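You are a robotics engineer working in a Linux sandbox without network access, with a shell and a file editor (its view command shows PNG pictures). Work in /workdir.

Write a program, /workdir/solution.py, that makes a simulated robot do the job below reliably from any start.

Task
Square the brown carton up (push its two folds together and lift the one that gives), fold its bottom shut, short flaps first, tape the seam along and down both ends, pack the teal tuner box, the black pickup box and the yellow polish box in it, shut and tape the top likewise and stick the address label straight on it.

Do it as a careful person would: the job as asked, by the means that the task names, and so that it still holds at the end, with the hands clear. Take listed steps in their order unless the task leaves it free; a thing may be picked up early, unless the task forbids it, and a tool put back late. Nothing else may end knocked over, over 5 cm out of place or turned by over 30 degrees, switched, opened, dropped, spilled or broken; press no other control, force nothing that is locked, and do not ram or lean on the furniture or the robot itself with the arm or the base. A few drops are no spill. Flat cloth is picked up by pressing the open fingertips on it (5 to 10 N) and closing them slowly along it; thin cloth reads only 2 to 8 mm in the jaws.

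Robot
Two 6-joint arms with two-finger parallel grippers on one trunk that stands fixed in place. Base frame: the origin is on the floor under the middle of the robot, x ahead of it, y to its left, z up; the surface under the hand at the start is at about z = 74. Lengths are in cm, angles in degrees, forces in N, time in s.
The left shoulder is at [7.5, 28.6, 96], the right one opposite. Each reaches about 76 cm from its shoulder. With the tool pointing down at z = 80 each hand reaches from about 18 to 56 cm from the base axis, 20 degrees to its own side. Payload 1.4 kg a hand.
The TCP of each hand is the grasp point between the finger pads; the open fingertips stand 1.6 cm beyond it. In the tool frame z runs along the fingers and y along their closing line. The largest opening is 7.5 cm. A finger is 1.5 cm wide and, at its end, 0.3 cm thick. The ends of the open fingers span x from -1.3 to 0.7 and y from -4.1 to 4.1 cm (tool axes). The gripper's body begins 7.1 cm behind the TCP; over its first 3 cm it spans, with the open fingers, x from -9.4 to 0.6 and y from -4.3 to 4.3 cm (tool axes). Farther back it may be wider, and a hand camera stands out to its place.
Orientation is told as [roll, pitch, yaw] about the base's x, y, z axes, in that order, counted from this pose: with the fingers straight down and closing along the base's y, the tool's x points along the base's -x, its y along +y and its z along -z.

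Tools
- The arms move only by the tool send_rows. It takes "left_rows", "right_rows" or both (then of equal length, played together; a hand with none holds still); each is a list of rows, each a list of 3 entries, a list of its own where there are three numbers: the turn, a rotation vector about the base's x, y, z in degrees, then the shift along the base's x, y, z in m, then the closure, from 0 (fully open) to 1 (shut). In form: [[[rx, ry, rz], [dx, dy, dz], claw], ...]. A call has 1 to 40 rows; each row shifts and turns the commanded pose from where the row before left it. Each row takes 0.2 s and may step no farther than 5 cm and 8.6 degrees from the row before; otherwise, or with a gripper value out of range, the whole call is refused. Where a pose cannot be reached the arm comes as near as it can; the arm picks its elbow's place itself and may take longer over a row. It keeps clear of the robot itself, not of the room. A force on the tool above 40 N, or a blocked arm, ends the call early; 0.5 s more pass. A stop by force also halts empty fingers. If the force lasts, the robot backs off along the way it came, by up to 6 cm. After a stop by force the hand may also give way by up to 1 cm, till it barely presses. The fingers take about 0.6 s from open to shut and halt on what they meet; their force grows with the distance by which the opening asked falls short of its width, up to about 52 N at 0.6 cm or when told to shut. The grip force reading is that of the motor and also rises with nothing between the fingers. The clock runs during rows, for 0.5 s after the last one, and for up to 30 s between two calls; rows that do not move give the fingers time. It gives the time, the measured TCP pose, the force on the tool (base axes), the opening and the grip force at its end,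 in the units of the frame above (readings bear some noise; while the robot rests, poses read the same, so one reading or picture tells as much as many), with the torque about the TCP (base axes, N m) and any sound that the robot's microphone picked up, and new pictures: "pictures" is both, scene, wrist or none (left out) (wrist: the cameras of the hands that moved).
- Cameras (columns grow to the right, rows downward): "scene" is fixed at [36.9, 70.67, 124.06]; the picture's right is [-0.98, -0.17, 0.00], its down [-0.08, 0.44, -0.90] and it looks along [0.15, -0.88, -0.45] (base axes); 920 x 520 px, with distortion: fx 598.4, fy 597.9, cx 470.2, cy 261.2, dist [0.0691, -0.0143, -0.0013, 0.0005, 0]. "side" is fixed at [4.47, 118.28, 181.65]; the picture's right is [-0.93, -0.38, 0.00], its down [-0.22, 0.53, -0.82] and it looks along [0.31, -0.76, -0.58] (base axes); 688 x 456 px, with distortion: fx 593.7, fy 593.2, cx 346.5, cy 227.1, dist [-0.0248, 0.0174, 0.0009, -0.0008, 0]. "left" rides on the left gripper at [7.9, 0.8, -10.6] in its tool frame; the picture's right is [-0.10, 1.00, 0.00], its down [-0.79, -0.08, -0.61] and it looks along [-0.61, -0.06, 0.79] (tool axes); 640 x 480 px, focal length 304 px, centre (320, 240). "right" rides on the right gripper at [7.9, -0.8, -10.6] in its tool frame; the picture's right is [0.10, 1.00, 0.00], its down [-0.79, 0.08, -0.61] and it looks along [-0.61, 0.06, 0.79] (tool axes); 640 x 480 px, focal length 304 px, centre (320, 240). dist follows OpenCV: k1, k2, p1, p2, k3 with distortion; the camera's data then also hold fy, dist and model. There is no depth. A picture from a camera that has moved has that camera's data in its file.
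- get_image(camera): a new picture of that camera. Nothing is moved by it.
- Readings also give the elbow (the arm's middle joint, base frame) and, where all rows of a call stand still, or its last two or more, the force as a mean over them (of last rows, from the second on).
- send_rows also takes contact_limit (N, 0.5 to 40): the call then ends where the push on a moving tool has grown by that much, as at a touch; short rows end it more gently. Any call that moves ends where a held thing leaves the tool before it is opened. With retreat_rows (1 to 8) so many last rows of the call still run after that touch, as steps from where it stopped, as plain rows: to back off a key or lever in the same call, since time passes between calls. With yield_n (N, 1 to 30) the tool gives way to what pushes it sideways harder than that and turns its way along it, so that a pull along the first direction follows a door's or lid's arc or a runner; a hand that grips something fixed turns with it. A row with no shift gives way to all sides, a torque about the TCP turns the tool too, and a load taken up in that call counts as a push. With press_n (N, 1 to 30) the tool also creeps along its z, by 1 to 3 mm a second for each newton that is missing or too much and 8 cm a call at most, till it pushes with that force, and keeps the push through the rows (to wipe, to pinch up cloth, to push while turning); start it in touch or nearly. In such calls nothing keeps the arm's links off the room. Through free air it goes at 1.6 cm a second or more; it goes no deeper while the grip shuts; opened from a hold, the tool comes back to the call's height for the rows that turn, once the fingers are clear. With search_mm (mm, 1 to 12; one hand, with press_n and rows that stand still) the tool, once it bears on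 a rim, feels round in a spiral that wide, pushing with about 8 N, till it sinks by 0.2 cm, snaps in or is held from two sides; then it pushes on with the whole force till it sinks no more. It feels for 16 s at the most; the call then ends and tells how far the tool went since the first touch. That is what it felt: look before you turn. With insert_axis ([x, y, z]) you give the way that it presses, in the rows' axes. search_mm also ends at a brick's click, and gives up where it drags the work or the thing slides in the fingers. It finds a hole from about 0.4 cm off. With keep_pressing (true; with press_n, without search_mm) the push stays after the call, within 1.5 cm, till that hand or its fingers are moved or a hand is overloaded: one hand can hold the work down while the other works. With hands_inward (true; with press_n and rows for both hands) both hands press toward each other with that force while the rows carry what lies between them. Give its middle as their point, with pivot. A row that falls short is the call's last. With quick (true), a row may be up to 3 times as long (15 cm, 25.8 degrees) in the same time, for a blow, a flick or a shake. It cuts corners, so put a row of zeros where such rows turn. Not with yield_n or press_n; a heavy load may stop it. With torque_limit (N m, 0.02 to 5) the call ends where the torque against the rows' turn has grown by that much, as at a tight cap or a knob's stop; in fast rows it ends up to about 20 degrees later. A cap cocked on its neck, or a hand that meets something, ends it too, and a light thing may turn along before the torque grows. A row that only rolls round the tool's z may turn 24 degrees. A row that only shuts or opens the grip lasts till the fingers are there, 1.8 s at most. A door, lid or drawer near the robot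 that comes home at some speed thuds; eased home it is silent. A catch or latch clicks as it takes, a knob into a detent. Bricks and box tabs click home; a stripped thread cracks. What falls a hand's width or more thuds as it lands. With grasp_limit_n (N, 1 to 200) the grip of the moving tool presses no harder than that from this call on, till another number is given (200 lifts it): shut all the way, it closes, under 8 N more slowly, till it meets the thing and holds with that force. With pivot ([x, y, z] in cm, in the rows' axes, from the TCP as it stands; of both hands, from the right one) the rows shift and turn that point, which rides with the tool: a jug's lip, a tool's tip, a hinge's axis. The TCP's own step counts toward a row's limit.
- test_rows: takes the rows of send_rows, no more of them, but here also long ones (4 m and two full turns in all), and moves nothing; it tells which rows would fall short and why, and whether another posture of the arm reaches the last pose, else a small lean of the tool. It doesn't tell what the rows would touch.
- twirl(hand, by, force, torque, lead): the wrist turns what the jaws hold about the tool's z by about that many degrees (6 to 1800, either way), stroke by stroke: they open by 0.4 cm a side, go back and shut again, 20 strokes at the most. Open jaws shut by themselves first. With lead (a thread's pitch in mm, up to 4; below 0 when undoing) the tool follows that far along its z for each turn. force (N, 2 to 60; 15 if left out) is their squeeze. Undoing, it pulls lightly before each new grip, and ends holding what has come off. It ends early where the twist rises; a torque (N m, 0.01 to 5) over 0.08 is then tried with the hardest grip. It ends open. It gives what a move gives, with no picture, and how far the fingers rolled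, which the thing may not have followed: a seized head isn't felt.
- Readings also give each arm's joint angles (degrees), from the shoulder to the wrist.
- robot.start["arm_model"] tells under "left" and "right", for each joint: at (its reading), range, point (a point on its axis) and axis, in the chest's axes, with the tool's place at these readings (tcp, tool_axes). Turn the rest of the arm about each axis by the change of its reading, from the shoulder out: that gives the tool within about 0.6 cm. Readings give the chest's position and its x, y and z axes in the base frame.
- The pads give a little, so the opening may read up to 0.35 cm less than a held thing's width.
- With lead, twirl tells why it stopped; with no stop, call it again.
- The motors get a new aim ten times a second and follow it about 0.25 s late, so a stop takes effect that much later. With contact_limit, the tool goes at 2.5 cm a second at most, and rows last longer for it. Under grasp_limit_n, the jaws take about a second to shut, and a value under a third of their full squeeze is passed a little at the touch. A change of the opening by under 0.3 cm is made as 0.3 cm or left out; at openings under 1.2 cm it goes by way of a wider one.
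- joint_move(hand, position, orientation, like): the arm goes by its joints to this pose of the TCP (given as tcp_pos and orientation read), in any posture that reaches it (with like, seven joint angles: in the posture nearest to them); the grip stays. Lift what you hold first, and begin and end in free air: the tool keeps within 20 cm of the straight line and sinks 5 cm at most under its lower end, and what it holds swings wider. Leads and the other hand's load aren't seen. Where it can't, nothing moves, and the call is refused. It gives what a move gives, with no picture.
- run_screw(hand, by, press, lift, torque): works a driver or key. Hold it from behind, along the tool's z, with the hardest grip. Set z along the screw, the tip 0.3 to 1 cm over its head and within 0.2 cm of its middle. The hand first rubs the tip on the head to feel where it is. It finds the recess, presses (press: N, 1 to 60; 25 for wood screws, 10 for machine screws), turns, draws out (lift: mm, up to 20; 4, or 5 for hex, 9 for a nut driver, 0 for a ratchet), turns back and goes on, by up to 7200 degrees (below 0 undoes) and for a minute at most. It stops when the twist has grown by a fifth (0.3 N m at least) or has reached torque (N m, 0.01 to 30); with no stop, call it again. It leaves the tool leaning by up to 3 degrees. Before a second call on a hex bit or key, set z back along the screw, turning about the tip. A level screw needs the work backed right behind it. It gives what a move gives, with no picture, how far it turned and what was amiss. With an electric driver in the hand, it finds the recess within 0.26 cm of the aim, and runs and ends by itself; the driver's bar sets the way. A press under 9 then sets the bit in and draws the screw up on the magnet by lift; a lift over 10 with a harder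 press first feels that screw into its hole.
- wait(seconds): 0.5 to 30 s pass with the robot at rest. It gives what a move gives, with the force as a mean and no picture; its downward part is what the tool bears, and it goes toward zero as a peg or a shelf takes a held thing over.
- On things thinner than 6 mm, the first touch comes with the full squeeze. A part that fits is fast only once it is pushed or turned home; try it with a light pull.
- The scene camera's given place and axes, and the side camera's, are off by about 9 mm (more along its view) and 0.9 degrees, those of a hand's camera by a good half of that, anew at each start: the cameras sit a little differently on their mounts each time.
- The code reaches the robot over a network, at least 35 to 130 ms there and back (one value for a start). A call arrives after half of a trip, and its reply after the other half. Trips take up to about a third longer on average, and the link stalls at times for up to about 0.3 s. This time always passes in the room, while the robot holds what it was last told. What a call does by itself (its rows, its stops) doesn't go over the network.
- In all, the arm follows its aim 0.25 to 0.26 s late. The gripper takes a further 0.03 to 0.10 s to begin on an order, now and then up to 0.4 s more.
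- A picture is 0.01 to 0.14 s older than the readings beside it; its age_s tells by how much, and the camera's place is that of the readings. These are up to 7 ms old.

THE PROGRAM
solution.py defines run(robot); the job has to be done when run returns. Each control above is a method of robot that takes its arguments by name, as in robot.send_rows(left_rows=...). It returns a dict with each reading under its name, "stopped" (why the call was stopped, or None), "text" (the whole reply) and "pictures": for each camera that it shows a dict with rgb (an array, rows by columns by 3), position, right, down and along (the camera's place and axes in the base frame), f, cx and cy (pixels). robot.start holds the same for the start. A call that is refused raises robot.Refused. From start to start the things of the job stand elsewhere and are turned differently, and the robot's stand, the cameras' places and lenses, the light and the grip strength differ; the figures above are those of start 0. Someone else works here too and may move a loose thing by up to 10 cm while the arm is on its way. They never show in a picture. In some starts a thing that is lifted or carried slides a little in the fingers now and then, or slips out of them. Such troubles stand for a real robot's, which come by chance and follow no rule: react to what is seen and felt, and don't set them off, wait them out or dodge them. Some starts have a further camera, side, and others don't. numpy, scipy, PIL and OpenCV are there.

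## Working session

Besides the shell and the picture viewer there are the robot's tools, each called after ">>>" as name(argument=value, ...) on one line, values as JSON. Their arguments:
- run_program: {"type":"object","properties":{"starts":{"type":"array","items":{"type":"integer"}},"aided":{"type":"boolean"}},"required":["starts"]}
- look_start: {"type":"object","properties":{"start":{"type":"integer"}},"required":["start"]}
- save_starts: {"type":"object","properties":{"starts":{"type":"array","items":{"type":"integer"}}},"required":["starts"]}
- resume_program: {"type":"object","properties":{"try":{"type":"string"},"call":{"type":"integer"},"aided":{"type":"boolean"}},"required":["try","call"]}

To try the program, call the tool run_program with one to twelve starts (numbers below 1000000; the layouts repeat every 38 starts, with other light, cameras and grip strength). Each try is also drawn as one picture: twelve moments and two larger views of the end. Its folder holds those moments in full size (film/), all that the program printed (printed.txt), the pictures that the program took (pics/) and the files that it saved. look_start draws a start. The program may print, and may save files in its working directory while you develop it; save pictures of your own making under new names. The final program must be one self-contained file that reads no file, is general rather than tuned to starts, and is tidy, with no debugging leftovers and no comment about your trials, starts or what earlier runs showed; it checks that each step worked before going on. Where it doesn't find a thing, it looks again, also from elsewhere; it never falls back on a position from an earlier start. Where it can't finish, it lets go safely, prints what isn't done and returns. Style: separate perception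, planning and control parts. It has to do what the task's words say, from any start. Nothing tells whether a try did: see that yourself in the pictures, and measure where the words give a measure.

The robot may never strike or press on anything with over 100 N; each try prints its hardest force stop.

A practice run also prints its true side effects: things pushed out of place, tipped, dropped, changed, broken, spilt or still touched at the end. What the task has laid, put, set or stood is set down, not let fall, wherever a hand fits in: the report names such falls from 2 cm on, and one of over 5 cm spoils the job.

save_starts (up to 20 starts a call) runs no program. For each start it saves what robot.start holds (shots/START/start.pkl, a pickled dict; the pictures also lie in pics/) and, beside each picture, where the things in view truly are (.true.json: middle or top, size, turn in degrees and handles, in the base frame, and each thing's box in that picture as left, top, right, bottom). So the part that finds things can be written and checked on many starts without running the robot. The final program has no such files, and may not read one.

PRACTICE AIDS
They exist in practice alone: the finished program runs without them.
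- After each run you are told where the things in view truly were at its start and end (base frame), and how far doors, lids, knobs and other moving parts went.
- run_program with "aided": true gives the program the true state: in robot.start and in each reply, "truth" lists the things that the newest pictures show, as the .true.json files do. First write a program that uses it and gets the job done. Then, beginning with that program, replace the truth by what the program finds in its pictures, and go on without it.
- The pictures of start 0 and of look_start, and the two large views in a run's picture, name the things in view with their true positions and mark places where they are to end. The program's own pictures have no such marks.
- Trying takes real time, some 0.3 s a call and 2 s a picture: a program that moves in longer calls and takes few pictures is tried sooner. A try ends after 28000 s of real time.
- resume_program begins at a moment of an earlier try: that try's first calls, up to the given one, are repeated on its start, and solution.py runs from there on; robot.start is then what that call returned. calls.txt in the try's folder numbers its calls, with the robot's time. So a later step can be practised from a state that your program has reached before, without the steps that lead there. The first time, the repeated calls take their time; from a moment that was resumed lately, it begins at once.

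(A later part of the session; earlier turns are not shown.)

>>> run_program(starts=[227,265,222,260,203,204,209,213])

```text
start 227: the program ran to its end; ended at 860 s after 472 calls; force stops 0; side effects: none; picture: runs/107_start227/film.png
truly, at the start (base frame, cm): brown carton middle [54.2, 9.7, 74.2], turned -106.0 degrees; teal tuner box middle [55.5, -23.2, 76.0], turned -33.0 degrees; brown carton inside top [50.0, 10.9, 82.3], turned -106.0 degrees; black pickup box middle [39.7, -23.9, 75.7], turned -97.0 degrees; yellow polish box middle [50.5, -35.3, 75.7], turned 58.0 degrees; address label middle [69.8, -29.6, 81.5], turned -82.0 degrees; brown carton right bottom flap middle [40.7, -6.2, 74.5], turned to -0.0 degrees (shut 90.0, open 0.0); brown carton back bottom flap middle [41.2, -3.2, 75.1], turned to 0.0 degrees (shut 90.0, open 0.0); brown carton right wall middle [49.1, -8.6, 74.5], turned to 2.0 degrees (shut 90.0, open 0.0); brown carton back wall middle [50.0, -5.7, 75.1], turned to 178.0 degrees (shut 90.0, open 0.0); brown carton front bottom flap middle [45.5, 12.2, 74.2], turned to 0.0 degrees (shut 90.0, open 0.0); brown carton left bottom flap middle [46.6, 15.0, 74.8], turned to 0.0 degrees (shut 90.0, open 0.0); brown carton back top flap middle [58.8, -8.1, 75.1], turned to 0.0 degrees (shut 90.0, open 0.0); brown carton left wall middle [55.1, 12.6, 74.8], turned to 2.0 degrees (shut 90.0, open 0.0); brown carton front top flap middle [63.0, 7.3, 74.2], turned to 0.0 degrees (shut 90.0, open 0.0); brown carton left top flap middle [63.5, 10.3, 74.8], turned to 0.0 degrees (shut 90.0, open 0.0)
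truly, at the end (base frame, cm): brown carton middle [48.3, -7.0, 79.2], turned -145.0 degrees; teal tuner box middle [44.6, 5.5, 76.7], turned 33.0 degrees; brown carton inside top [43.6, -0.3, 74.8], turned -145.0 degrees; black pickup box middle [48.1, -2.2, 76.4], turned -145.0 degrees; yellow polish box middle [44.8, -3.4, 79.7], turned 36.0 degrees; address label middle [70.4, -29.4, 81.5], turned -83.0 degrees; red tape gun middle [36.6, 26.4, 76.9], turned 53.0 degrees; brown carton right top flap middle [37.6, -4.3, 83.9], turned to 90.0 degrees (shut 90.0, open 0.0); brown carton right wall middle [34.3, -6.7, 79.2], turned to 89.1 degrees (shut 90.0, open 0.0); grey bar magnet middle [42.5, 48.5, 74.4], turned -90.0 degrees; brown carton back wall middle [38.7, 6.3, 79.2], turned to 90.9 degrees (shut 90.0, open 0.0); brown carton back top flap middle [41.1, 3.0, 84.3], turned to 90.2 degrees (shut 90.0, open 0.0); brown carton front top flap middle [45.9, -3.6, 84.3], turned to 90.3 degrees (shut 90.0, open 0.0); grey bar magnet middle [47.5, 48.5, 74.4], turned -90.0 degrees; brown carton left top flap middle [49.4, 3.7, 83.9], turned to 90.0 degrees (shut 90.0, open 0.0); wound coil middle [54.0, 48.0, 74.7], turned -90.0 degrees
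truly, parts that move: brown carton right bottom flap turns from 90 (shut) to 0 (open) degrees: -0 at the start, -0.1 to 104.5 on the way, 89.7 at the end; brown carton back bottom flap turns from 90 (shut) to 0 (open) degrees: 0 at the start, -2.2 to 90.3 on the way, 90 at the end; brown carton right wall turns from 90 (shut) to 0 (open) degrees: 2 at the start, 2 to 135.1 on the way, 89.1 at the end; brown carton back wall turns from 90 (shut) to 0 (open) degrees: 178 at the start, 45 to 178 on the way, 90.9 at the end; brown carton front bottom flap turns from 90 (shut) to 0 (open) degrees: 0 at the start, -1.5 to 90.3 on the way, 90 at the end; brown carton left bottom flap turns from 90 (shut) to 0 (open) degrees: 0 at the start, 0 to 93.7 on the way, 89.7 at the end; brown carton back top flap turns from 90 (shut) to 0 (open) degrees: 0 at the start, -2.5 to 90.3 on the way, 90.2 at the end; brown carton left wall turns from 90 (shut) to 0 (open) degrees: 2 at the start, 2 to 135.1 on the way, 89.1 at the end
Beginning a step again: the hand does not get hold of it.
Beginning a step again: the right arm was stopped.
Beginning a step again: the hand does not get hold of it.
Stopped while sticking the label on: the hand does not get hold of it. Not done: sticking the label on, putting the tape gun back.

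start 265: the program ran to its end; ended at 814 s after 399 calls; force stops 0; side effects: none; picture: runs/107_start265/film.png
truly, at the start (base frame, cm): brown carton middle [54.2, 9.7, 74.2], turned -106.0 degrees; teal tuner box middle [55.5, -23.2, 76.0], turned -33.0 degrees; brown carton inside top [50.0, 10.9, 82.3], turned -106.0 degrees; black pickup box middle [39.7, -23.9, 75.7], turned -97.0 degrees; yellow polish box middle [50.5, -35.3, 75.7], turned 58.0 degrees; address label middle [69.8, -29.6, 81.5], turned -82.0 degrees; brown carton front bottom flap middle [45.5, 12.2, 74.2], turned to 0.0 degrees (shut 90.0, open 0.0); brown carton back bottom flap middle [41.2, -3.2, 75.1], turned to 0.0 degrees (shut 90.0, open 0.0); brown carton left bottom flap middle [46.6, 15.0, 74.8], turned to 0.0 degrees (shut 90.0, open 0.0); brown carton right bottom flap middle [40.7, -6.2, 74.5], turned to -0.0 degrees (shut 90.0, open 0.0); brown carton back wall middle [50.0, -5.7, 75.1], turned to 178.0 degrees (shut 90.0, open 0.0); brown carton left wall middle [55.1, 12.6, 74.8], turned to 2.0 degrees (shut 90.0, open 0.0); brown carton right wall middle [49.1, -8.6, 74.5], turned to 2.0 degrees (shut 90.0, open 0.0); red tape gun middle [51.1, 32.0, 76.9], turned -2.0 degrees; brown carton left top flap middle [63.5, 10.3, 74.8], turned to 0.0 degrees (shut 90.0, open 0.0); brown carton front top flap middle [63.0, 7.3, 74.2], turned to 0.0 degrees (shut 90.0, open 0.0)
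truly, at the end (base frame, cm): brown carton middle [47.8, -7.5, 79.2], turned -145.0 degrees; teal tuner box middle [44.0, 5.2, 76.7], turned 32.0 degrees; brown carton inside top [43.1, -0.8, 74.8], turned -145.0 degrees; black pickup box middle [47.7, -2.8, 76.4], turned -145.0 degrees; yellow polish box middle [45.6, -3.0, 79.8], turned 36.0 degrees; address label middle [41.0, 1.8, 84.5], turned -56.0 degrees; brown carton right top flap middle [37.2, -4.8, 83.9], turned to 89.9 degrees (shut 90.0, open 0.0); brown carton right wall middle [33.8, -7.2, 79.2], turned to 89.1 degrees (shut 90.0, open 0.0); red tape gun middle [51.1, 31.9, 76.9], turned -2.0 degrees; grey bar magnet middle [42.5, 48.5, 74.4], turned -90.0 degrees; brown carton back wall middle [38.3, 5.8, 79.2], turned to 90.9 degrees (shut 90.0, open 0.0); brown carton back top flap middle [40.6, 2.5, 84.3], turned to 90.1 degrees (shut 90.0, open 0.0); brown carton front top flap middle [45.5, -4.1, 84.3], turned to 90.2 degrees (shut 90.0, open 0.0); grey bar magnet middle [47.5, 48.5, 74.4], turned -90.0 degrees; brown carton left top flap middle [48.9, 3.2, 83.9], turned to 89.9 degrees (shut 90.0, open 0.0); wound coil middle [54.0, 48.0, 74.7], turned -90.0 degrees
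truly, parts that move: brown carton front bottom flap turns from 90 (shut) to 0 (open) degrees: 0 at the start, -1.4 to 90.3 on the way, 90 at the end; brown carton back bottom flap turns from 90 (shut) to 0 (open) degrees: 0 at the start, -2.1 to 90.3 on the way, 90 at the end; brown carton left bottom flap turns from 90 (shut) to 0 (open) degrees: 0 at the start, 0 to 93.9 on the way, 89.7 at the end; brown carton right bottom flap turns from 90 (shut) to 0 (open) degrees: -0 at the start, -0 to 104.4 on the way, 89.7 at the end; brown carton back wall turns from 90 (shut) to 0 (open) degrees: 178 at the start, 45 to 178 on the way, 90.9 at the end; brown carton left wall turns from 90 (shut) to 0 (open) degrees: 2 at the start, 2 to 135.1 on the way, 89.1 at the end; brown carton right wall turns from 90 (shut) to 0 (open) degrees: 2 at the start, 2 to 135.1 on the way, 89.1 at the end; brown carton left top flap turns from 90 (shut) to 0 (open) degrees: 0 at the start, 0 to 93.7 on the way, 89.9 at the end
The carton is packed, taped and labelled.

start 222: the program ran to its end; ended at 828 s after 406 calls; force stops 0; side effects: none; picture: runs/107_start222/film.png
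truly, at the start (base frame, cm): brown carton middle [52.0, 8.8, 74.2], turned -107.0 degrees; teal tuner box middle [42.8, -24.1, 76.0], turned -111.0 degrees; brown carton inside top [47.7, 10.1, 82.3], turned -107.0 degrees; black pickup box middle [33.5, -33.2, 75.7], turned 81.0 degrees; yellow polish box middle [46.0, -34.1, 75.7], turned -178.0 degrees; address label middle [64.6, -32.4, 81.5], turned -74.0 degrees; brown carton right bottom flap middle [38.2, -6.9, 74.5], turned to -0.0 degrees (shut 90.0, open 0.0); brown carton back bottom flap middle [38.7, -3.9, 75.1], turned to 0.0 degrees (shut 90.0, open 0.0); brown carton right wall middle [46.5, -9.4, 74.5], turned to 2.0 degrees (shut 90.0, open 0.0); brown carton back wall middle [47.4, -6.5, 75.1], turned to 178.0 degrees (shut 90.0, open 0.0); brown carton front bottom flap middle [43.2, 11.4, 74.2], turned to 0.0 degrees (shut 90.0, open 0.0); brown carton right top flap middle [54.9, -11.9, 74.5], turned to -0.0 degrees (shut 90.0, open 0.0); brown carton left bottom flap middle [44.5, 14.2, 74.8], turned to 0.0 degrees (shut 90.0, open 0.0); brown carton back top flap middle [56.2, -9.1, 75.1], turned to 0.0 degrees (shut 90.0, open 0.0); brown carton left wall middle [52.9, 11.7, 74.8], turned to 2.0 degrees (shut 90.0, open 0.0); label feeder middle [67.1, -31.6, 77.7], turned -74.0 degrees
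truly, at the end (base frame, cm): brown carton middle [48.1, -7.4, 79.2], turned -143.0 degrees; teal tuner box middle [44.1, 4.8, 76.7], turned -146.0 degrees; brown carton inside top [43.2, -0.8, 74.8], turned -143.0 degrees; black pickup box middle [48.3, -2.9, 76.4], turned -144.0 degrees; yellow polish box middle [48.4, -1.3, 79.9], turned -143.0 degrees; address label middle [41.3, 1.4, 84.5], turned -53.0 degrees; brown carton right top flap middle [37.4, -5.1, 83.9], turned to 89.9 degrees (shut 90.0, open 0.0); red tape gun middle [48.9, 30.6, 76.9], turned 6.0 degrees; grey bar magnet middle [37.5, 48.5, 74.4], turned -90.0 degrees; brown carton right wall middle [34.2, -7.6, 79.2], turned to 89.3 degrees (shut 90.0, open 0.0); grey bar magnet middle [42.5, 48.5, 74.4], turned -90.0 degrees; brown carton back wall middle [38.1, 5.6, 79.2], turned to 90.7 degrees (shut 90.0, open 0.0); brown carton back top flap middle [40.6, 2.4, 84.3], turned to 90.1 degrees (shut 90.0, open 0.0); brown carton front top flap middle [45.7, -4.1, 84.3], turned to 90.2 degrees (shut 90.0, open 0.0); wound coil middle [49.0, 48.0, 74.7], turned -90.0 degrees; brown carton left top flap middle [48.8, 3.4, 83.9], turned to 89.9 degrees (shut 90.0, open 0.0)
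truly, parts that move: brown carton right bottom flap turns from 90 (shut) to 0 (open) degrees: -0 at the start, -0 to 99.6 on the way, 89.7 at the end; brown carton back bottom flap turns from 90 (shut) to 0 (open) degrees: 0 at the start, -2.1 to 90.3 on the way, 90 at the end; brown carton right wall turns from 90 (shut) to 0 (open) degrees: 2 at the start, 2 to 135.1 on the way, 89.3 at the end; brown carton back wall turns from 90 (shut) to 0 (open) degrees: 178 at the start, 45 to 178 on the way, 90.7 at the end; brown carton front bottom flap turns from 90 (shut) to 0 (open) degrees: 0 at the start, -1.5 to 90.3 on the way, 90 at the end; brown carton right top flap turns from 90 (shut) to 0 (open) degrees: -0 at the start, -1.5 to 96 on the way, 89.9 at the end; brown carton left bottom flap turns from 90 (shut) to 0 (open) degrees: 0 at the start, 0 to 94.5 on the way, 89.7 at the end; brown carton back top flap turns from 90 (shut) to 0 (open) degrees: 0 at the start, -2.7 to 90.3 on the way, 90.1 at the end
The carton is packed, taped and labelled.

start 260: the program ran to its end; ended at 840 s after 399 calls; force stops 0; side effects: none; picture: runs/107_start260/film.png
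truly, at the start (base frame, cm): brown carton middle [52.0, 8.8, 74.2], turned -107.0 degrees; teal tuner box middle [42.8, -24.1, 76.0], turned -111.0 degrees; brown carton inside top [47.7, 10.1, 82.3], turned -107.0 degrees; black pickup box middle [33.5, -33.2, 75.7], turned 81.0 degrees; yellow polish box middle [46.0, -34.1, 75.7], turned -178.0 degrees; address label middle [64.6, -32.4, 81.5], turned -74.0 degrees; brown carton front bottom flap middle [43.2, 11.4, 74.2], turned to 0.0 degrees (shut 90.0, open 0.0); brown carton left bottom flap middle [44.5, 14.2, 74.8], turned to 0.0 degrees (shut 90.0, open 0.0); brown carton back bottom flap middle [38.7, -3.9, 75.1], turned to 0.0 degrees (shut 90.0, open 0.0); brown carton right bottom flap middle [38.2, -6.9, 74.5], turned to -0.0 degrees (shut 90.0, open 0.0); brown carton left wall middle [52.9, 11.7, 74.8], turned to 2.0 degrees (shut 90.0, open 0.0); brown carton right wall middle [46.5, -9.4, 74.5], turned to 2.0 degrees (shut 90.0, open 0.0); brown carton back wall middle [47.4, -6.5, 75.1], turned to 178.0 degrees (shut 90.0, open 0.0); brown carton right top flap middle [54.9, -11.9, 74.5], turned to -0.0 degrees (shut 90.0, open 0.0); brown carton back top flap middle [56.2, -9.1, 75.1], turned to 0.0 degrees (shut 90.0, open 0.0); red tape gun middle [48.7, 30.7, 76.9], turned 5.0 degrees
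truly, at the end (base frame, cm): brown carton middle [48.3, -7.2, 79.2], turned -143.0 degrees; teal tuner box middle [44.3, 5.5, 76.7], turned -145.0 degrees; brown carton inside top [43.4, -0.6, 74.8], turned -143.0 degrees; black pickup box middle [48.4, -2.3, 76.4], turned -143.0 degrees; yellow polish box middle [48.8, -1.0, 79.9], turned -142.0 degrees; address label middle [45.1, -3.3, 84.5], turned -53.0 degrees; red tape gun middle [48.6, 30.6, 76.9], turned 5.0 degrees; grey bar magnet middle [37.5, 48.5, 74.4], turned -90.0 degrees; brown carton right top flap middle [37.7, -4.9, 83.9], turned to 89.9 degrees (shut 90.0, open 0.0); brown carton right wall middle [34.4, -7.3, 79.2], turned to 89.5 degrees (shut 90.0, open 0.0); grey bar magnet middle [42.5, 48.5, 74.4], turned -90.0 degrees; brown carton back wall middle [38.5, 5.9, 79.2], turned to 90.5 degrees (shut 90.0, open 0.0); brown carton back top flap middle [40.9, 2.6, 84.3], turned to 90.1 degrees (shut 90.0, open 0.0); brown carton front top flap middle [45.9, -3.9, 84.3], turned to 90.2 degrees (shut 90.0, open 0.0); wound coil middle [49.0, 48.0, 74.7], turned -90.0 degrees; brown carton left top flap middle [49.1, 3.6, 83.9], turned to 89.9 degrees (shut 90.0, open 0.0)
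truly, parts that move: brown carton front bottom flap turns from 90 (shut) to 0 (open) degrees: 0 at the start, -1.5 to 90.3 on the way, 90 at the end; brown carton left bottom flap turns from 90 (shut) to 0 (open) degrees: 0 at the start, 0 to 92.7 on the way, 89.7 at the end; brown carton back bottom flap turns from 90 (shut) to 0 (open) degrees: 0 at the start, -2.2 to 90.3 on the way, 90 at the end; brown carton right bottom flap turns from 90 (shut) to 0 (open) degrees: -0 at the start, -0 to 99.2 on the way, 89.7 at the end; brown carton left wall turns from 90 (shut) to 0 (open) degrees: 2 at the start, 2 to 135.1 on the way, 89.5 at the end; brown carton right wall turns from 90 (shut) to 0 (open) degrees: 2 at the start, 2 to 135.1 on the way, 89.5 at the end; brown carton back wall turns from 90 (shut) to 0 (open) degrees: 178 at the start, 45 to 178 on the way, 90.5 at the end; brown carton right top flap turns from 90 (shut) to 0 (open) degrees: -0 at the start, -2.8 to 97.4 on the way, 89.9 at the end
The carton is packed, taped and labelled.

start 203: the program ran to its end; ended at 869 s after 428 calls; force stops 0; side effects: none; picture: runs/107_start203/film.png
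truly, at the start (base frame, cm): brown carton middle [49.2, 13.2, 74.2], turned -100.0 degrees; teal tuner box middle [46.9, -23.0, 76.0], turned -95.0 degrees; brown carton inside top [44.8, 14.0, 82.3], turned -100.0 degrees; black pickup box middle [37.5, -27.0, 75.7], turned -99.0 degrees; yellow polish box middle [48.4, -35.0, 75.7], turned -10.0 degrees; address label middle [63.8, -28.3, 81.5], turned -100.0 degrees; brown carton front bottom flap middle [40.2, 14.8, 74.2], turned to 0.0 degrees (shut 90.0, open 0.0); brown carton back bottom flap middle [37.4, -1.0, 75.1], turned to 0.0 degrees (shut 90.0, open 0.0); brown carton left bottom flap middle [41.1, 17.7, 74.8], turned to 0.0 degrees (shut 90.0, open 0.0); brown carton right bottom flap middle [37.3, -4.0, 74.5], turned to -0.0 degrees (shut 90.0, open 0.0); brown carton back wall middle [46.4, -2.6, 75.1], turned to 178.0 degrees (shut 90.0, open 0.0); brown carton left wall middle [49.7, 16.2, 74.8], turned to 2.0 degrees (shut 90.0, open 0.0); brown carton right wall middle [45.9, -5.5, 74.5], turned to 2.0 degrees (shut 90.0, open 0.0); brown carton left top flap middle [58.3, 14.7, 74.8], turned to 0.0 degrees (shut 90.0, open 0.0); brown carton front top flap middle [58.2, 11.6, 74.2], turned to 0.0 degrees (shut 90.0, open 0.0); brown carton back top flap middle [55.4, -4.1, 75.1], turned to 0.0 degrees (shut 90.0, open 0.0)
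truly, at the end (base frame, cm): brown carton middle [47.9, -7.3, 79.2], turned -144.0 degrees; teal tuner box middle [41.8, 3.2, 76.7], turned -146.0 degrees; brown carton inside top [43.2, -0.7, 74.8], turned -144.0 degrees; black pickup box middle [48.2, -2.6, 76.4], turned -145.0 degrees; yellow polish box middle [48.4, -1.1, 79.9], turned 37.0 degrees; address label middle [41.1, 1.7, 84.5], turned -55.0 degrees; red tape gun middle [47.9, 33.2, 76.9], turned -3.0 degrees; brown carton right top flap middle [37.3, -4.8, 83.9], turned to 89.9 degrees (shut 90.0, open 0.0); grey bar magnet middle [37.5, 48.5, 74.4], turned -90.0 degrees; brown carton right wall middle [34.0, -7.2, 79.2], turned to 89.4 degrees (shut 90.0, open 0.0); grey bar magnet middle [42.5, 48.5, 74.4], turned -90.0 degrees; brown carton back wall middle [38.3, 5.9, 79.2], turned to 90.6 degrees (shut 90.0, open 0.0); brown carton back top flap middle [40.6, 2.6, 84.3], turned to 90.1 degrees (shut 90.0, open 0.0); brown carton front top flap middle [45.6, -4.0, 84.3], turned to 90.2 degrees (shut 90.0, open 0.0); wound coil middle [49.0, 48.0, 74.7], turned -90.0 degrees; brown carton left top flap middle [48.9, 3.4, 83.9], turned to 89.9 degrees (shut 90.0, open 0.0)
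truly, parts that move: brown carton front bottom flap turns from 90 (shut) to 0 (open) degrees: 0 at the start, -1.4 to 90.3 on the way, 90 at the end; brown carton back bottom flap turns from 90 (shut) to 0 (open) degrees: 0 at the start, -2.2 to 90.3 on the way, 90 at the end; brown carton left bottom flap turns from 90 (shut) to 0 (open) degrees: 0 at the start, 0 to 92.1 on the way, 89.7 at the end; brown carton right bottom flap turns from 90 (shut) to 0 (open) degrees: -0 at the start, -0.5 to 102.1 on the way, 89.7 at the end; brown carton back wall turns from 90 (shut) to 0 (open) degrees: 178 at the start, 45 to 178 on the way, 90.6 at the end; brown carton left wall turns from 90 (shut) to 0 (open) degrees: 2 at the start, 2 to 135.1 on the way, 89.4 at the end; brown carton right wall turns from 90 (shut) to 0 (open) degrees: 2 at the start, 2 to 135.1 on the way, 89.4 at the end; brown carton left top flap turns from 90 (shut) to 0 (open) degrees: 0 at the start, 0 to 93.9 on the way, 89.9 at the end
The carton is packed, taped and labelled.

start 204: the program ran to its end; ended at 799 s after 389 calls; force stops 0; side effects: none; picture: runs/107_start204/film.png
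truly, at the start (base frame, cm): brown carton middle [47.8, 10.9, 74.2], turned -115.0 degrees; teal tuner box middle [43.5, -26.5, 76.0], turned -91.0 degrees; brown carton inside top [43.8, 12.8, 82.3], turned -115.0 degrees; black pickup box middle [33.6, -26.1, 75.7], turned -97.0 degrees; yellow polish box middle [52.6, -26.4, 75.7], turned 72.0 degrees; address label middle [63.3, -31.3, 81.5], turned -107.0 degrees; brown carton back bottom flap middle [32.7, 0.3, 75.1], turned to 0.0 degrees (shut 90.0, open 0.0); brown carton front bottom flap middle [39.5, 14.8, 74.2], turned to 0.0 degrees (shut 90.0, open 0.0); brown carton right bottom flap middle [31.8, -2.6, 74.5], turned to -0.0 degrees (shut 90.0, open 0.0); brown carton left bottom flap middle [41.2, 17.3, 74.8], turned to 0.0 degrees (shut 90.0, open 0.0); brown carton back wall middle [41.0, -3.6, 75.1], turned to 178.0 degrees (shut 90.0, open 0.0); brown carton right wall middle [39.7, -6.3, 74.5], turned to 2.0 degrees (shut 90.0, open 0.0); brown carton left wall middle [49.1, 13.6, 74.8], turned to 2.0 degrees (shut 90.0, open 0.0); brown carton right top flap middle [47.6, -10.1, 74.5], turned to -0.0 degrees (shut 90.0, open 0.0); brown carton back top flap middle [49.2, -7.5, 75.1], turned to 0.0 degrees (shut 90.0, open 0.0); brown carton front top flap middle [56.1, 7.0, 74.2], turned to 0.0 degrees (shut 90.0, open 0.0)
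truly, at the end (base frame, cm): brown carton middle [48.0, -7.5, 79.2], turned -145.0 degrees; teal tuner box middle [44.7, 4.7, 76.7], turned -148.0 degrees; black pickup box middle [48.1, -2.7, 76.4], turned 35.0 degrees; yellow polish box middle [48.3, -1.5, 79.9], turned 35.0 degrees; address label middle [41.3, 1.5, 84.5], turned -56.0 degrees; red tape gun middle [47.2, 33.4, 76.9], turned -1.0 degrees; grey bar magnet middle [37.5, 48.5, 74.4], turned -90.0 degrees; brown carton right top flap middle [37.4, -4.9, 83.9], turned to 89.9 degrees (shut 90.0, open 0.0); brown carton right wall middle [34.1, -7.3, 79.2], turned to 89.1 degrees (shut 90.0, open 0.0); grey bar magnet middle [42.5, 48.5, 74.4], turned -90.0 degrees; brown carton back wall middle [38.5, 5.7, 79.2], turned to 90.9 degrees (shut 90.0, open 0.0); brown carton back top flap middle [40.8, 2.4, 84.3], turned to 90.1 degrees (shut 90.0, open 0.0); brown carton front top flap middle [45.7, -4.2, 84.3], turned to 90.2 degrees (shut 90.0, open 0.0); wound coil middle [49.0, 48.0, 74.7], turned -90.0 degrees; brown carton left top flap middle [49.1, 3.1, 83.9], turned to 89.9 degrees (shut 90.0, open 0.0); wound coil middle [55.0, 48.0, 74.7], turned -90.0 degrees
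truly, parts that move: brown carton back bottom flap turns from 90 (shut) to 0 (open) degrees: 0 at the start, -2.1 to 90.3 on the way, 90 at the end; brown carton front bottom flap turns from 90 (shut) to 0 (open) degrees: 0 at the start, -1.4 to 90.3 on the way, 90 at the end; brown carton right bottom flap turns from 90 (shut) to 0 (open) degrees: -0 at the start, -0 to 102.2 on the way, 89.7 at the end; brown carton left bottom flap turns from 90 (shut) to 0 (open) degrees: 0 at the start, 0 to 94 on the way, 89.7 at the end; brown carton back wall turns from 90 (shut) to 0 (open) degrees: 178 at the start, 45 to 178 on the way, 90.9 at the end; brown carton right wall turns from 90 (shut) to 0 (open) degrees: 2 at the start, 2 to 135.1 on the way, 89.1 at the end; brown carton left wall turns from 90 (shut) to 0 (open) degrees: 2 at the start, 2 to 135.1 on the way, 89.1 at the end; brown carton right top flap turns from 90 (shut) to 0 (open) degrees: -0 at the start, -1.5 to 101.1 on the way, 89.9 at the end
The carton is packed, taped and labelled.

start 209: the program ran to its end; ended at 902 s after 441 calls; force stops 0; side effects: none; picture: runs/107_start209/film.png
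truly, at the start (base frame, cm): brown carton middle [50.8, 11.4, 74.2], turned -106.0 degrees; teal tuner box middle [54.9, -35.5, 76.0], turned 139.0 degrees; brown carton inside top [46.6, 12.7, 82.3], turned -106.0 degrees; black pickup box middle [36.6, -35.5, 75.7], turned -157.0 degrees; yellow polish box middle [45.1, -22.0, 75.7], turned 125.0 degrees; address label middle [67.5, -28.7, 81.5], turned -100.0 degrees; brown carton back bottom flap middle [37.6, -1.4, 75.1], turned to 0.0 degrees (shut 90.0, open 0.0); brown carton right bottom flap middle [37.1, -4.3, 74.5], turned to -0.0 degrees (shut 90.0, open 0.0); brown carton front bottom flap middle [42.1, 14.0, 74.2], turned to 0.0 degrees (shut 90.0, open 0.0); brown carton left bottom flap middle [43.3, 16.8, 74.8], turned to 0.0 degrees (shut 90.0, open 0.0); brown carton back wall middle [46.3, -3.9, 75.1], turned to 178.0 degrees (shut 90.0, open 0.0); brown carton right wall middle [45.5, -6.8, 74.5], turned to 2.0 degrees (shut 90.0, open 0.0); brown carton left wall middle [51.7, 14.3, 74.8], turned to 2.0 degrees (shut 90.0, open 0.0); brown carton back top flap middle [55.1, -6.5, 75.1], turned to 0.0 degrees (shut 90.0, open 0.0); brown carton front top flap middle [59.6, 8.8, 74.2], turned to 0.0 degrees (shut 90.0, open 0.0); brown carton left top flap middle [60.1, 11.8, 74.8], turned to 0.0 degrees (shut 90.0, open 0.0)
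truly, at the end (base frame, cm): brown carton middle [48.1, -6.7, 79.2], turned -145.0 degrees; teal tuner box middle [44.7, 5.7, 76.7], turned -148.0 degrees; brown carton inside top [43.4, 0.0, 74.8], turned -145.0 degrees; black pickup box middle [47.9, -2.0, 76.4], turned -144.0 degrees; yellow polish box middle [46.3, -2.1, 79.8], turned 36.0 degrees; address label middle [41.4, 2.6, 84.5], turned -56.0 degrees; red tape gun middle [45.0, 34.7, 76.9], turned 4.0 degrees; grey bar magnet middle [37.5, 48.5, 74.4], turned -90.0 degrees; brown carton right top flap middle [37.5, -4.0, 83.9], turned to 89.8 degrees (shut 90.0, open 0.0); brown carton right wall middle [34.1, -6.4, 79.2], turned to 89.5 degrees (shut 90.0, open 0.0); grey bar magnet middle [42.5, 48.5, 74.4], turned -90.0 degrees; brown carton back wall middle [38.6, 6.7, 79.2], turned to 90.5 degrees (shut 90.0, open 0.0); brown carton back top flap middle [40.9, 3.4, 84.3], turned to 90.1 degrees (shut 90.0, open 0.0); brown carton front top flap middle [45.7, -3.3, 84.3], turned to 90.1 degrees (shut 90.0, open 0.0); wound coil middle [49.0, 48.0, 74.7], turned -90.0 degrees; brown carton left top flap middle [49.2, 4.1, 83.9], turned to 89.8 degrees (shut 90.0, open 0.0)
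truly, parts that move: brown carton back bottom flap turns from 90 (shut) to 0 (open) degrees: 0 at the start, -2.1 to 90.3 on the way, 90 at the end; brown carton right bottom flap turns from 90 (shut) to 0 (open) degrees: -0 at the start, -0 to 103.4 on the way, 89.9 at the end; brown carton front bottom flap turns from 90 (shut) to 0 (open) degrees: 0 at the start, -1.5 to 90.3 on the way, 90 at the end; brown carton left bottom flap turns from 90 (shut) to 0 (open) degrees: 0 at the start, 0 to 92.5 on the way, 89.7 at the end; brown carton back wall turns from 90 (shut) to 0 (open) degrees: 178 at the start, 45 to 178 on the way, 90.5 at the end; brown carton right wall turns from 90 (shut) to 0 (open) degrees: 2 at the start, 2 to 135.1 on the way, 89.5 at the end; brown carton left wall turns from 90 (shut) to 0 (open) degrees: 2 at the start, 2 to 135.1 on the way, 89.5 at the end; brown carton back top flap turns from 90 (shut) to 0 (open) degrees: 0 at the start, -2.9 to 90.3 on the way, 90.1 at the end
The carton is packed, taped and labelled.

start 213: the program ran to its end; ended at 845 s after 417 calls; force stops 0; side effects: none; picture: runs/107_start213/film.png
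truly, at the start (base frame, cm): brown carton middle [48.6, 13.3, 74.2], turned -108.0 degrees; teal tuner box middle [45.4, -24.7, 76.0], turned 99.0 degrees; brown carton inside top [44.4, 14.7, 82.3], turned -108.0 degrees; black pickup box middle [36.3, -30.2, 75.7], turned 101.0 degrees; yellow polish box middle [55.9, -26.7, 75.7], turned 70.0 degrees; address label middle [66.4, -29.6, 81.5], turned -68.0 degrees; brown carton back bottom flap middle [35.0, 0.9, 75.1], turned to 0.0 degrees (shut 90.0, open 0.0); brown carton front bottom flap middle [39.9, 16.1, 74.2], turned to 0.0 degrees (shut 90.0, open 0.0); brown carton right bottom flap middle [34.5, -2.1, 74.5], turned to -0.0 degrees (shut 90.0, open 0.0); brown carton left bottom flap middle [41.2, 18.9, 74.8], turned to 0.0 degrees (shut 90.0, open 0.0); brown carton back wall middle [43.7, -1.9, 75.1], turned to 178.0 degrees (shut 90.0, open 0.0); brown carton left wall middle [49.5, 16.2, 74.8], turned to 2.0 degrees (shut 90.0, open 0.0); brown carton right wall middle [42.8, -4.8, 74.5], turned to 2.0 degrees (shut 90.0, open 0.0); brown carton right top flap middle [51.1, -7.4, 74.5], turned to -0.0 degrees (shut 90.0, open 0.0); brown carton back top flap middle [52.4, -4.7, 75.1], turned to 0.0 degrees (shut 90.0, open 0.0); brown carton front top flap middle [57.3, 10.5, 74.2], turned to 0.0 degrees (shut 90.0, open 0.0)
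truly, at the end (base frame, cm): brown carton middle [47.9, -6.9, 79.2], turned -142.0 degrees; teal tuner box middle [43.9, 4.7, 76.7], turned 34.0 degrees; black pickup box middle [47.7, -2.5, 76.4], turned 38.0 degrees; yellow polish box middle [48.0, -1.3, 80.0], turned 39.0 degrees; address label middle [40.8, 1.7, 84.5], turned -53.0 degrees; grey bar magnet middle [37.5, 48.5, 74.4], turned -90.0 degrees; brown carton right top flap middle [37.2, -4.8, 83.9], turned to 89.7 degrees (shut 90.0, open 0.0); brown carton right wall middle [34.0, -7.3, 79.2], turned to 89.5 degrees (shut 90.0, open 0.0); red tape gun middle [50.7, 34.7, 76.9], turned 1.0 degrees; grey bar magnet middle [42.5, 48.5, 74.4], turned -90.0 degrees; brown carton back wall middle [37.8, 6.0, 79.2], turned to 90.5 degrees (shut 90.0, open 0.0); brown carton back top flap middle [40.3, 2.8, 84.3], turned to 90.0 degrees (shut 90.0, open 0.0); wound coil middle [49.0, 48.0, 74.7], turned -90.0 degrees; brown carton front top flap middle [45.4, -3.7, 84.3], turned to 90.0 degrees (shut 90.0, open 0.0); brown carton left top flap middle [48.5, 3.8, 83.9], turned to 89.7 degrees (shut 90.0, open 0.0); wound coil middle [55.0, 48.0, 74.7], turned -90.0 degrees
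truly, parts that move: brown carton back bottom flap turns from 90 (shut) to 0 (open) degrees: 0 at the start, -2.1 to 90.3 on the way, 90 at the end; brown carton front bottom flap turns from 90 (shut) to 0 (open) degrees: 0 at the start, -1.4 to 90.3 on the way, 90 at the end; brown carton right bottom flap turns from 90 (shut) to 0 (open) degrees: -0 at the start, -0 to 101.5 on the way, 89.7 at the end; brown carton left bottom flap turns from 90 (shut) to 0 (open) degrees: 0 at the start, 0 to 94.8 on the way, 89.7 at the end; brown carton back wall turns from 90 (shut) to 0 (open) degrees: 178 at the start, 45 to 178 on the way, 90.5 at the end; brown carton left wall turns from 90 (shut) to 0 (open) degrees: 2 at the start, 2 to 135.1 on the way, 89.5 at the end; brown carton right wall turns from 90 (shut) to 0 (open) degrees: 2 at the start, 2 to 135.1 on the way, 89.5 at the end; brown carton right top flap turns from 90 (shut) to 0 (open) degrees: -0 at the start, -0.8 to 95.7 on the way, 89.7 at the end
The carton is packed, taped and labelled.
```

```bash
cd /workdir && cat runs/107_start227/printed.txt; tail -100 runs/107_start227/calls.txt | cut -c1-220; ls runs/107_start227/pics | tail -30; grep -n "label" -i src/*.py | grep "def "
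```

```text
Beginning a step again: the hand does not get hold of it.
Beginning a step again: the right arm was stopped.
Beginning a step again: the hand does not get hold of it.
Stopped while sticking the label on: the hand does not get hold of it. Not done: sticking the label on, putting the tape gun back.
373 733.4 s get_image
374 735.6 s send_rows
375 735.7 s get_image
376 738.1 s send_rows
377 738.1 s get_image
378 740.8 s send_rows
379 742.8 s send_rows
380 742.8 s get_image
381 745.5 s send_rows
382 750.7 s send_rows
383 750.7 s get_image
384 751.5 s send_rows
385 753.1 s send_rows
386 753.8 s send_rows
387 754.6 s send_rows
388 755.3 s send_rows
389 756.5 s send_rows
390 758.3 s send_rows
391 759.1 s send_rows
392 760.2 s send_rows
393 761.0 s send_rows
394 762.8 s send_rows
395 767.2 s send_rows
396 767.9 s send_rows
397 769.1 s send_rows
398 769.8 s send_rows
399 772.1 s send_rows
400 772.1 s get_image
401 774.4 s send_rows
402 774.4 s get_image
403 776.9 s send_rows
404 777.0 s get_image
405 779.6 s send_rows
406 781.7 s send_rows
407 781.7 s get_image
408 784.4 s send_rows
409 789.4 s send_rows
410 789.4 s get_image
411 790.2 s send_rows
412 791.0 s send_rows
413 792.5 s send_rows
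414 793.3 s send_rows
415 794.5 s send_rows
416 795.8 s send_rows
417 797.2 s send_rows
418 798.3 s send_rows
419 798.4 s get_image
420 799.5 s send_rows
421 799.6 s get_image
422 800.8 s send_rows
423 800.8 s get_image
424 802.0 s send_rows
425 802.0 s get_image
426 803.3 s send_rows
427 803.3 s get_image
428 804.5 s send_rows
429 804.6 s get_image
430 805.4 s send_rows
431 806.6 s send_rows
432 807.3 s send_rows
433 809.1 s send_rows
434 813.5 s send_rows
435 814.7 s send_rows
436 816.9 s send_rows
437 817.0 s get_image
438 819.2 s send_rows
439 819.2 s get_image
440 821.7 s send_rows
441 821.8 s get_image
442 824.4 s send_rows
443 826.5 s send_rows
444 826.5 s get_image
445 829.1 s send_rows
446 834.3 s send_rows
447 834.3 s get_image
448 835.1 s send_rows
449 836.9 s send_rows
450 837.6 s send_rows
451 838.4 s send_rows
452 839.5 s send_rows
453 840.9 s send_rows
454 842.6 s send_rows
455 843.8 s send_rows
456 843.8 s get_image
457 845.0 s send_rows
458 845.0 s get_image
459 846.3 s send_rows
460 846.3 s get_image
461 847.5 s send_rows
462 847.5 s get_image
463 848.7 s send_rows
464 848.8 s get_image
465 849.9 s send_rows
466 850.0 s get_image
467 850.8 s send_rows
468 852.0 s send_rows
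469 852.7 s send_rows
470 854.5 s send_rows
471 858.9 s send_rows
472 860.2 s send_rows
471_right.json
471_right.png
473_right.json
473_right.png
475_right.json
475_right.png
477_right.json
477_right.png
485_left.json
485_left.png
487_right.json
487_right.png
489_left.json
489_left.png
492_right.json
492_right.png
496_right.json
496_right.png
505_right.json
505_right.png
507_right.json
507_right.png
509_right.json
509_right.png
511_right.json
511_right.png
513_right.json
513_right.png
515_right.json
515_right.png
src/e_things.py:36:def label_shape():
src/f2_boxes.py:97:def label_grasp(pitch, camera, swing=0):
src/f2_boxes.py:103:def peel_options(label, camera, swing):
src/f2_boxes.py:137:def plan_label(room, carton, label, other):
src/g_eyes.py:168:    def label(self):
src/h9_job.py:100:    def label(self, again):
```

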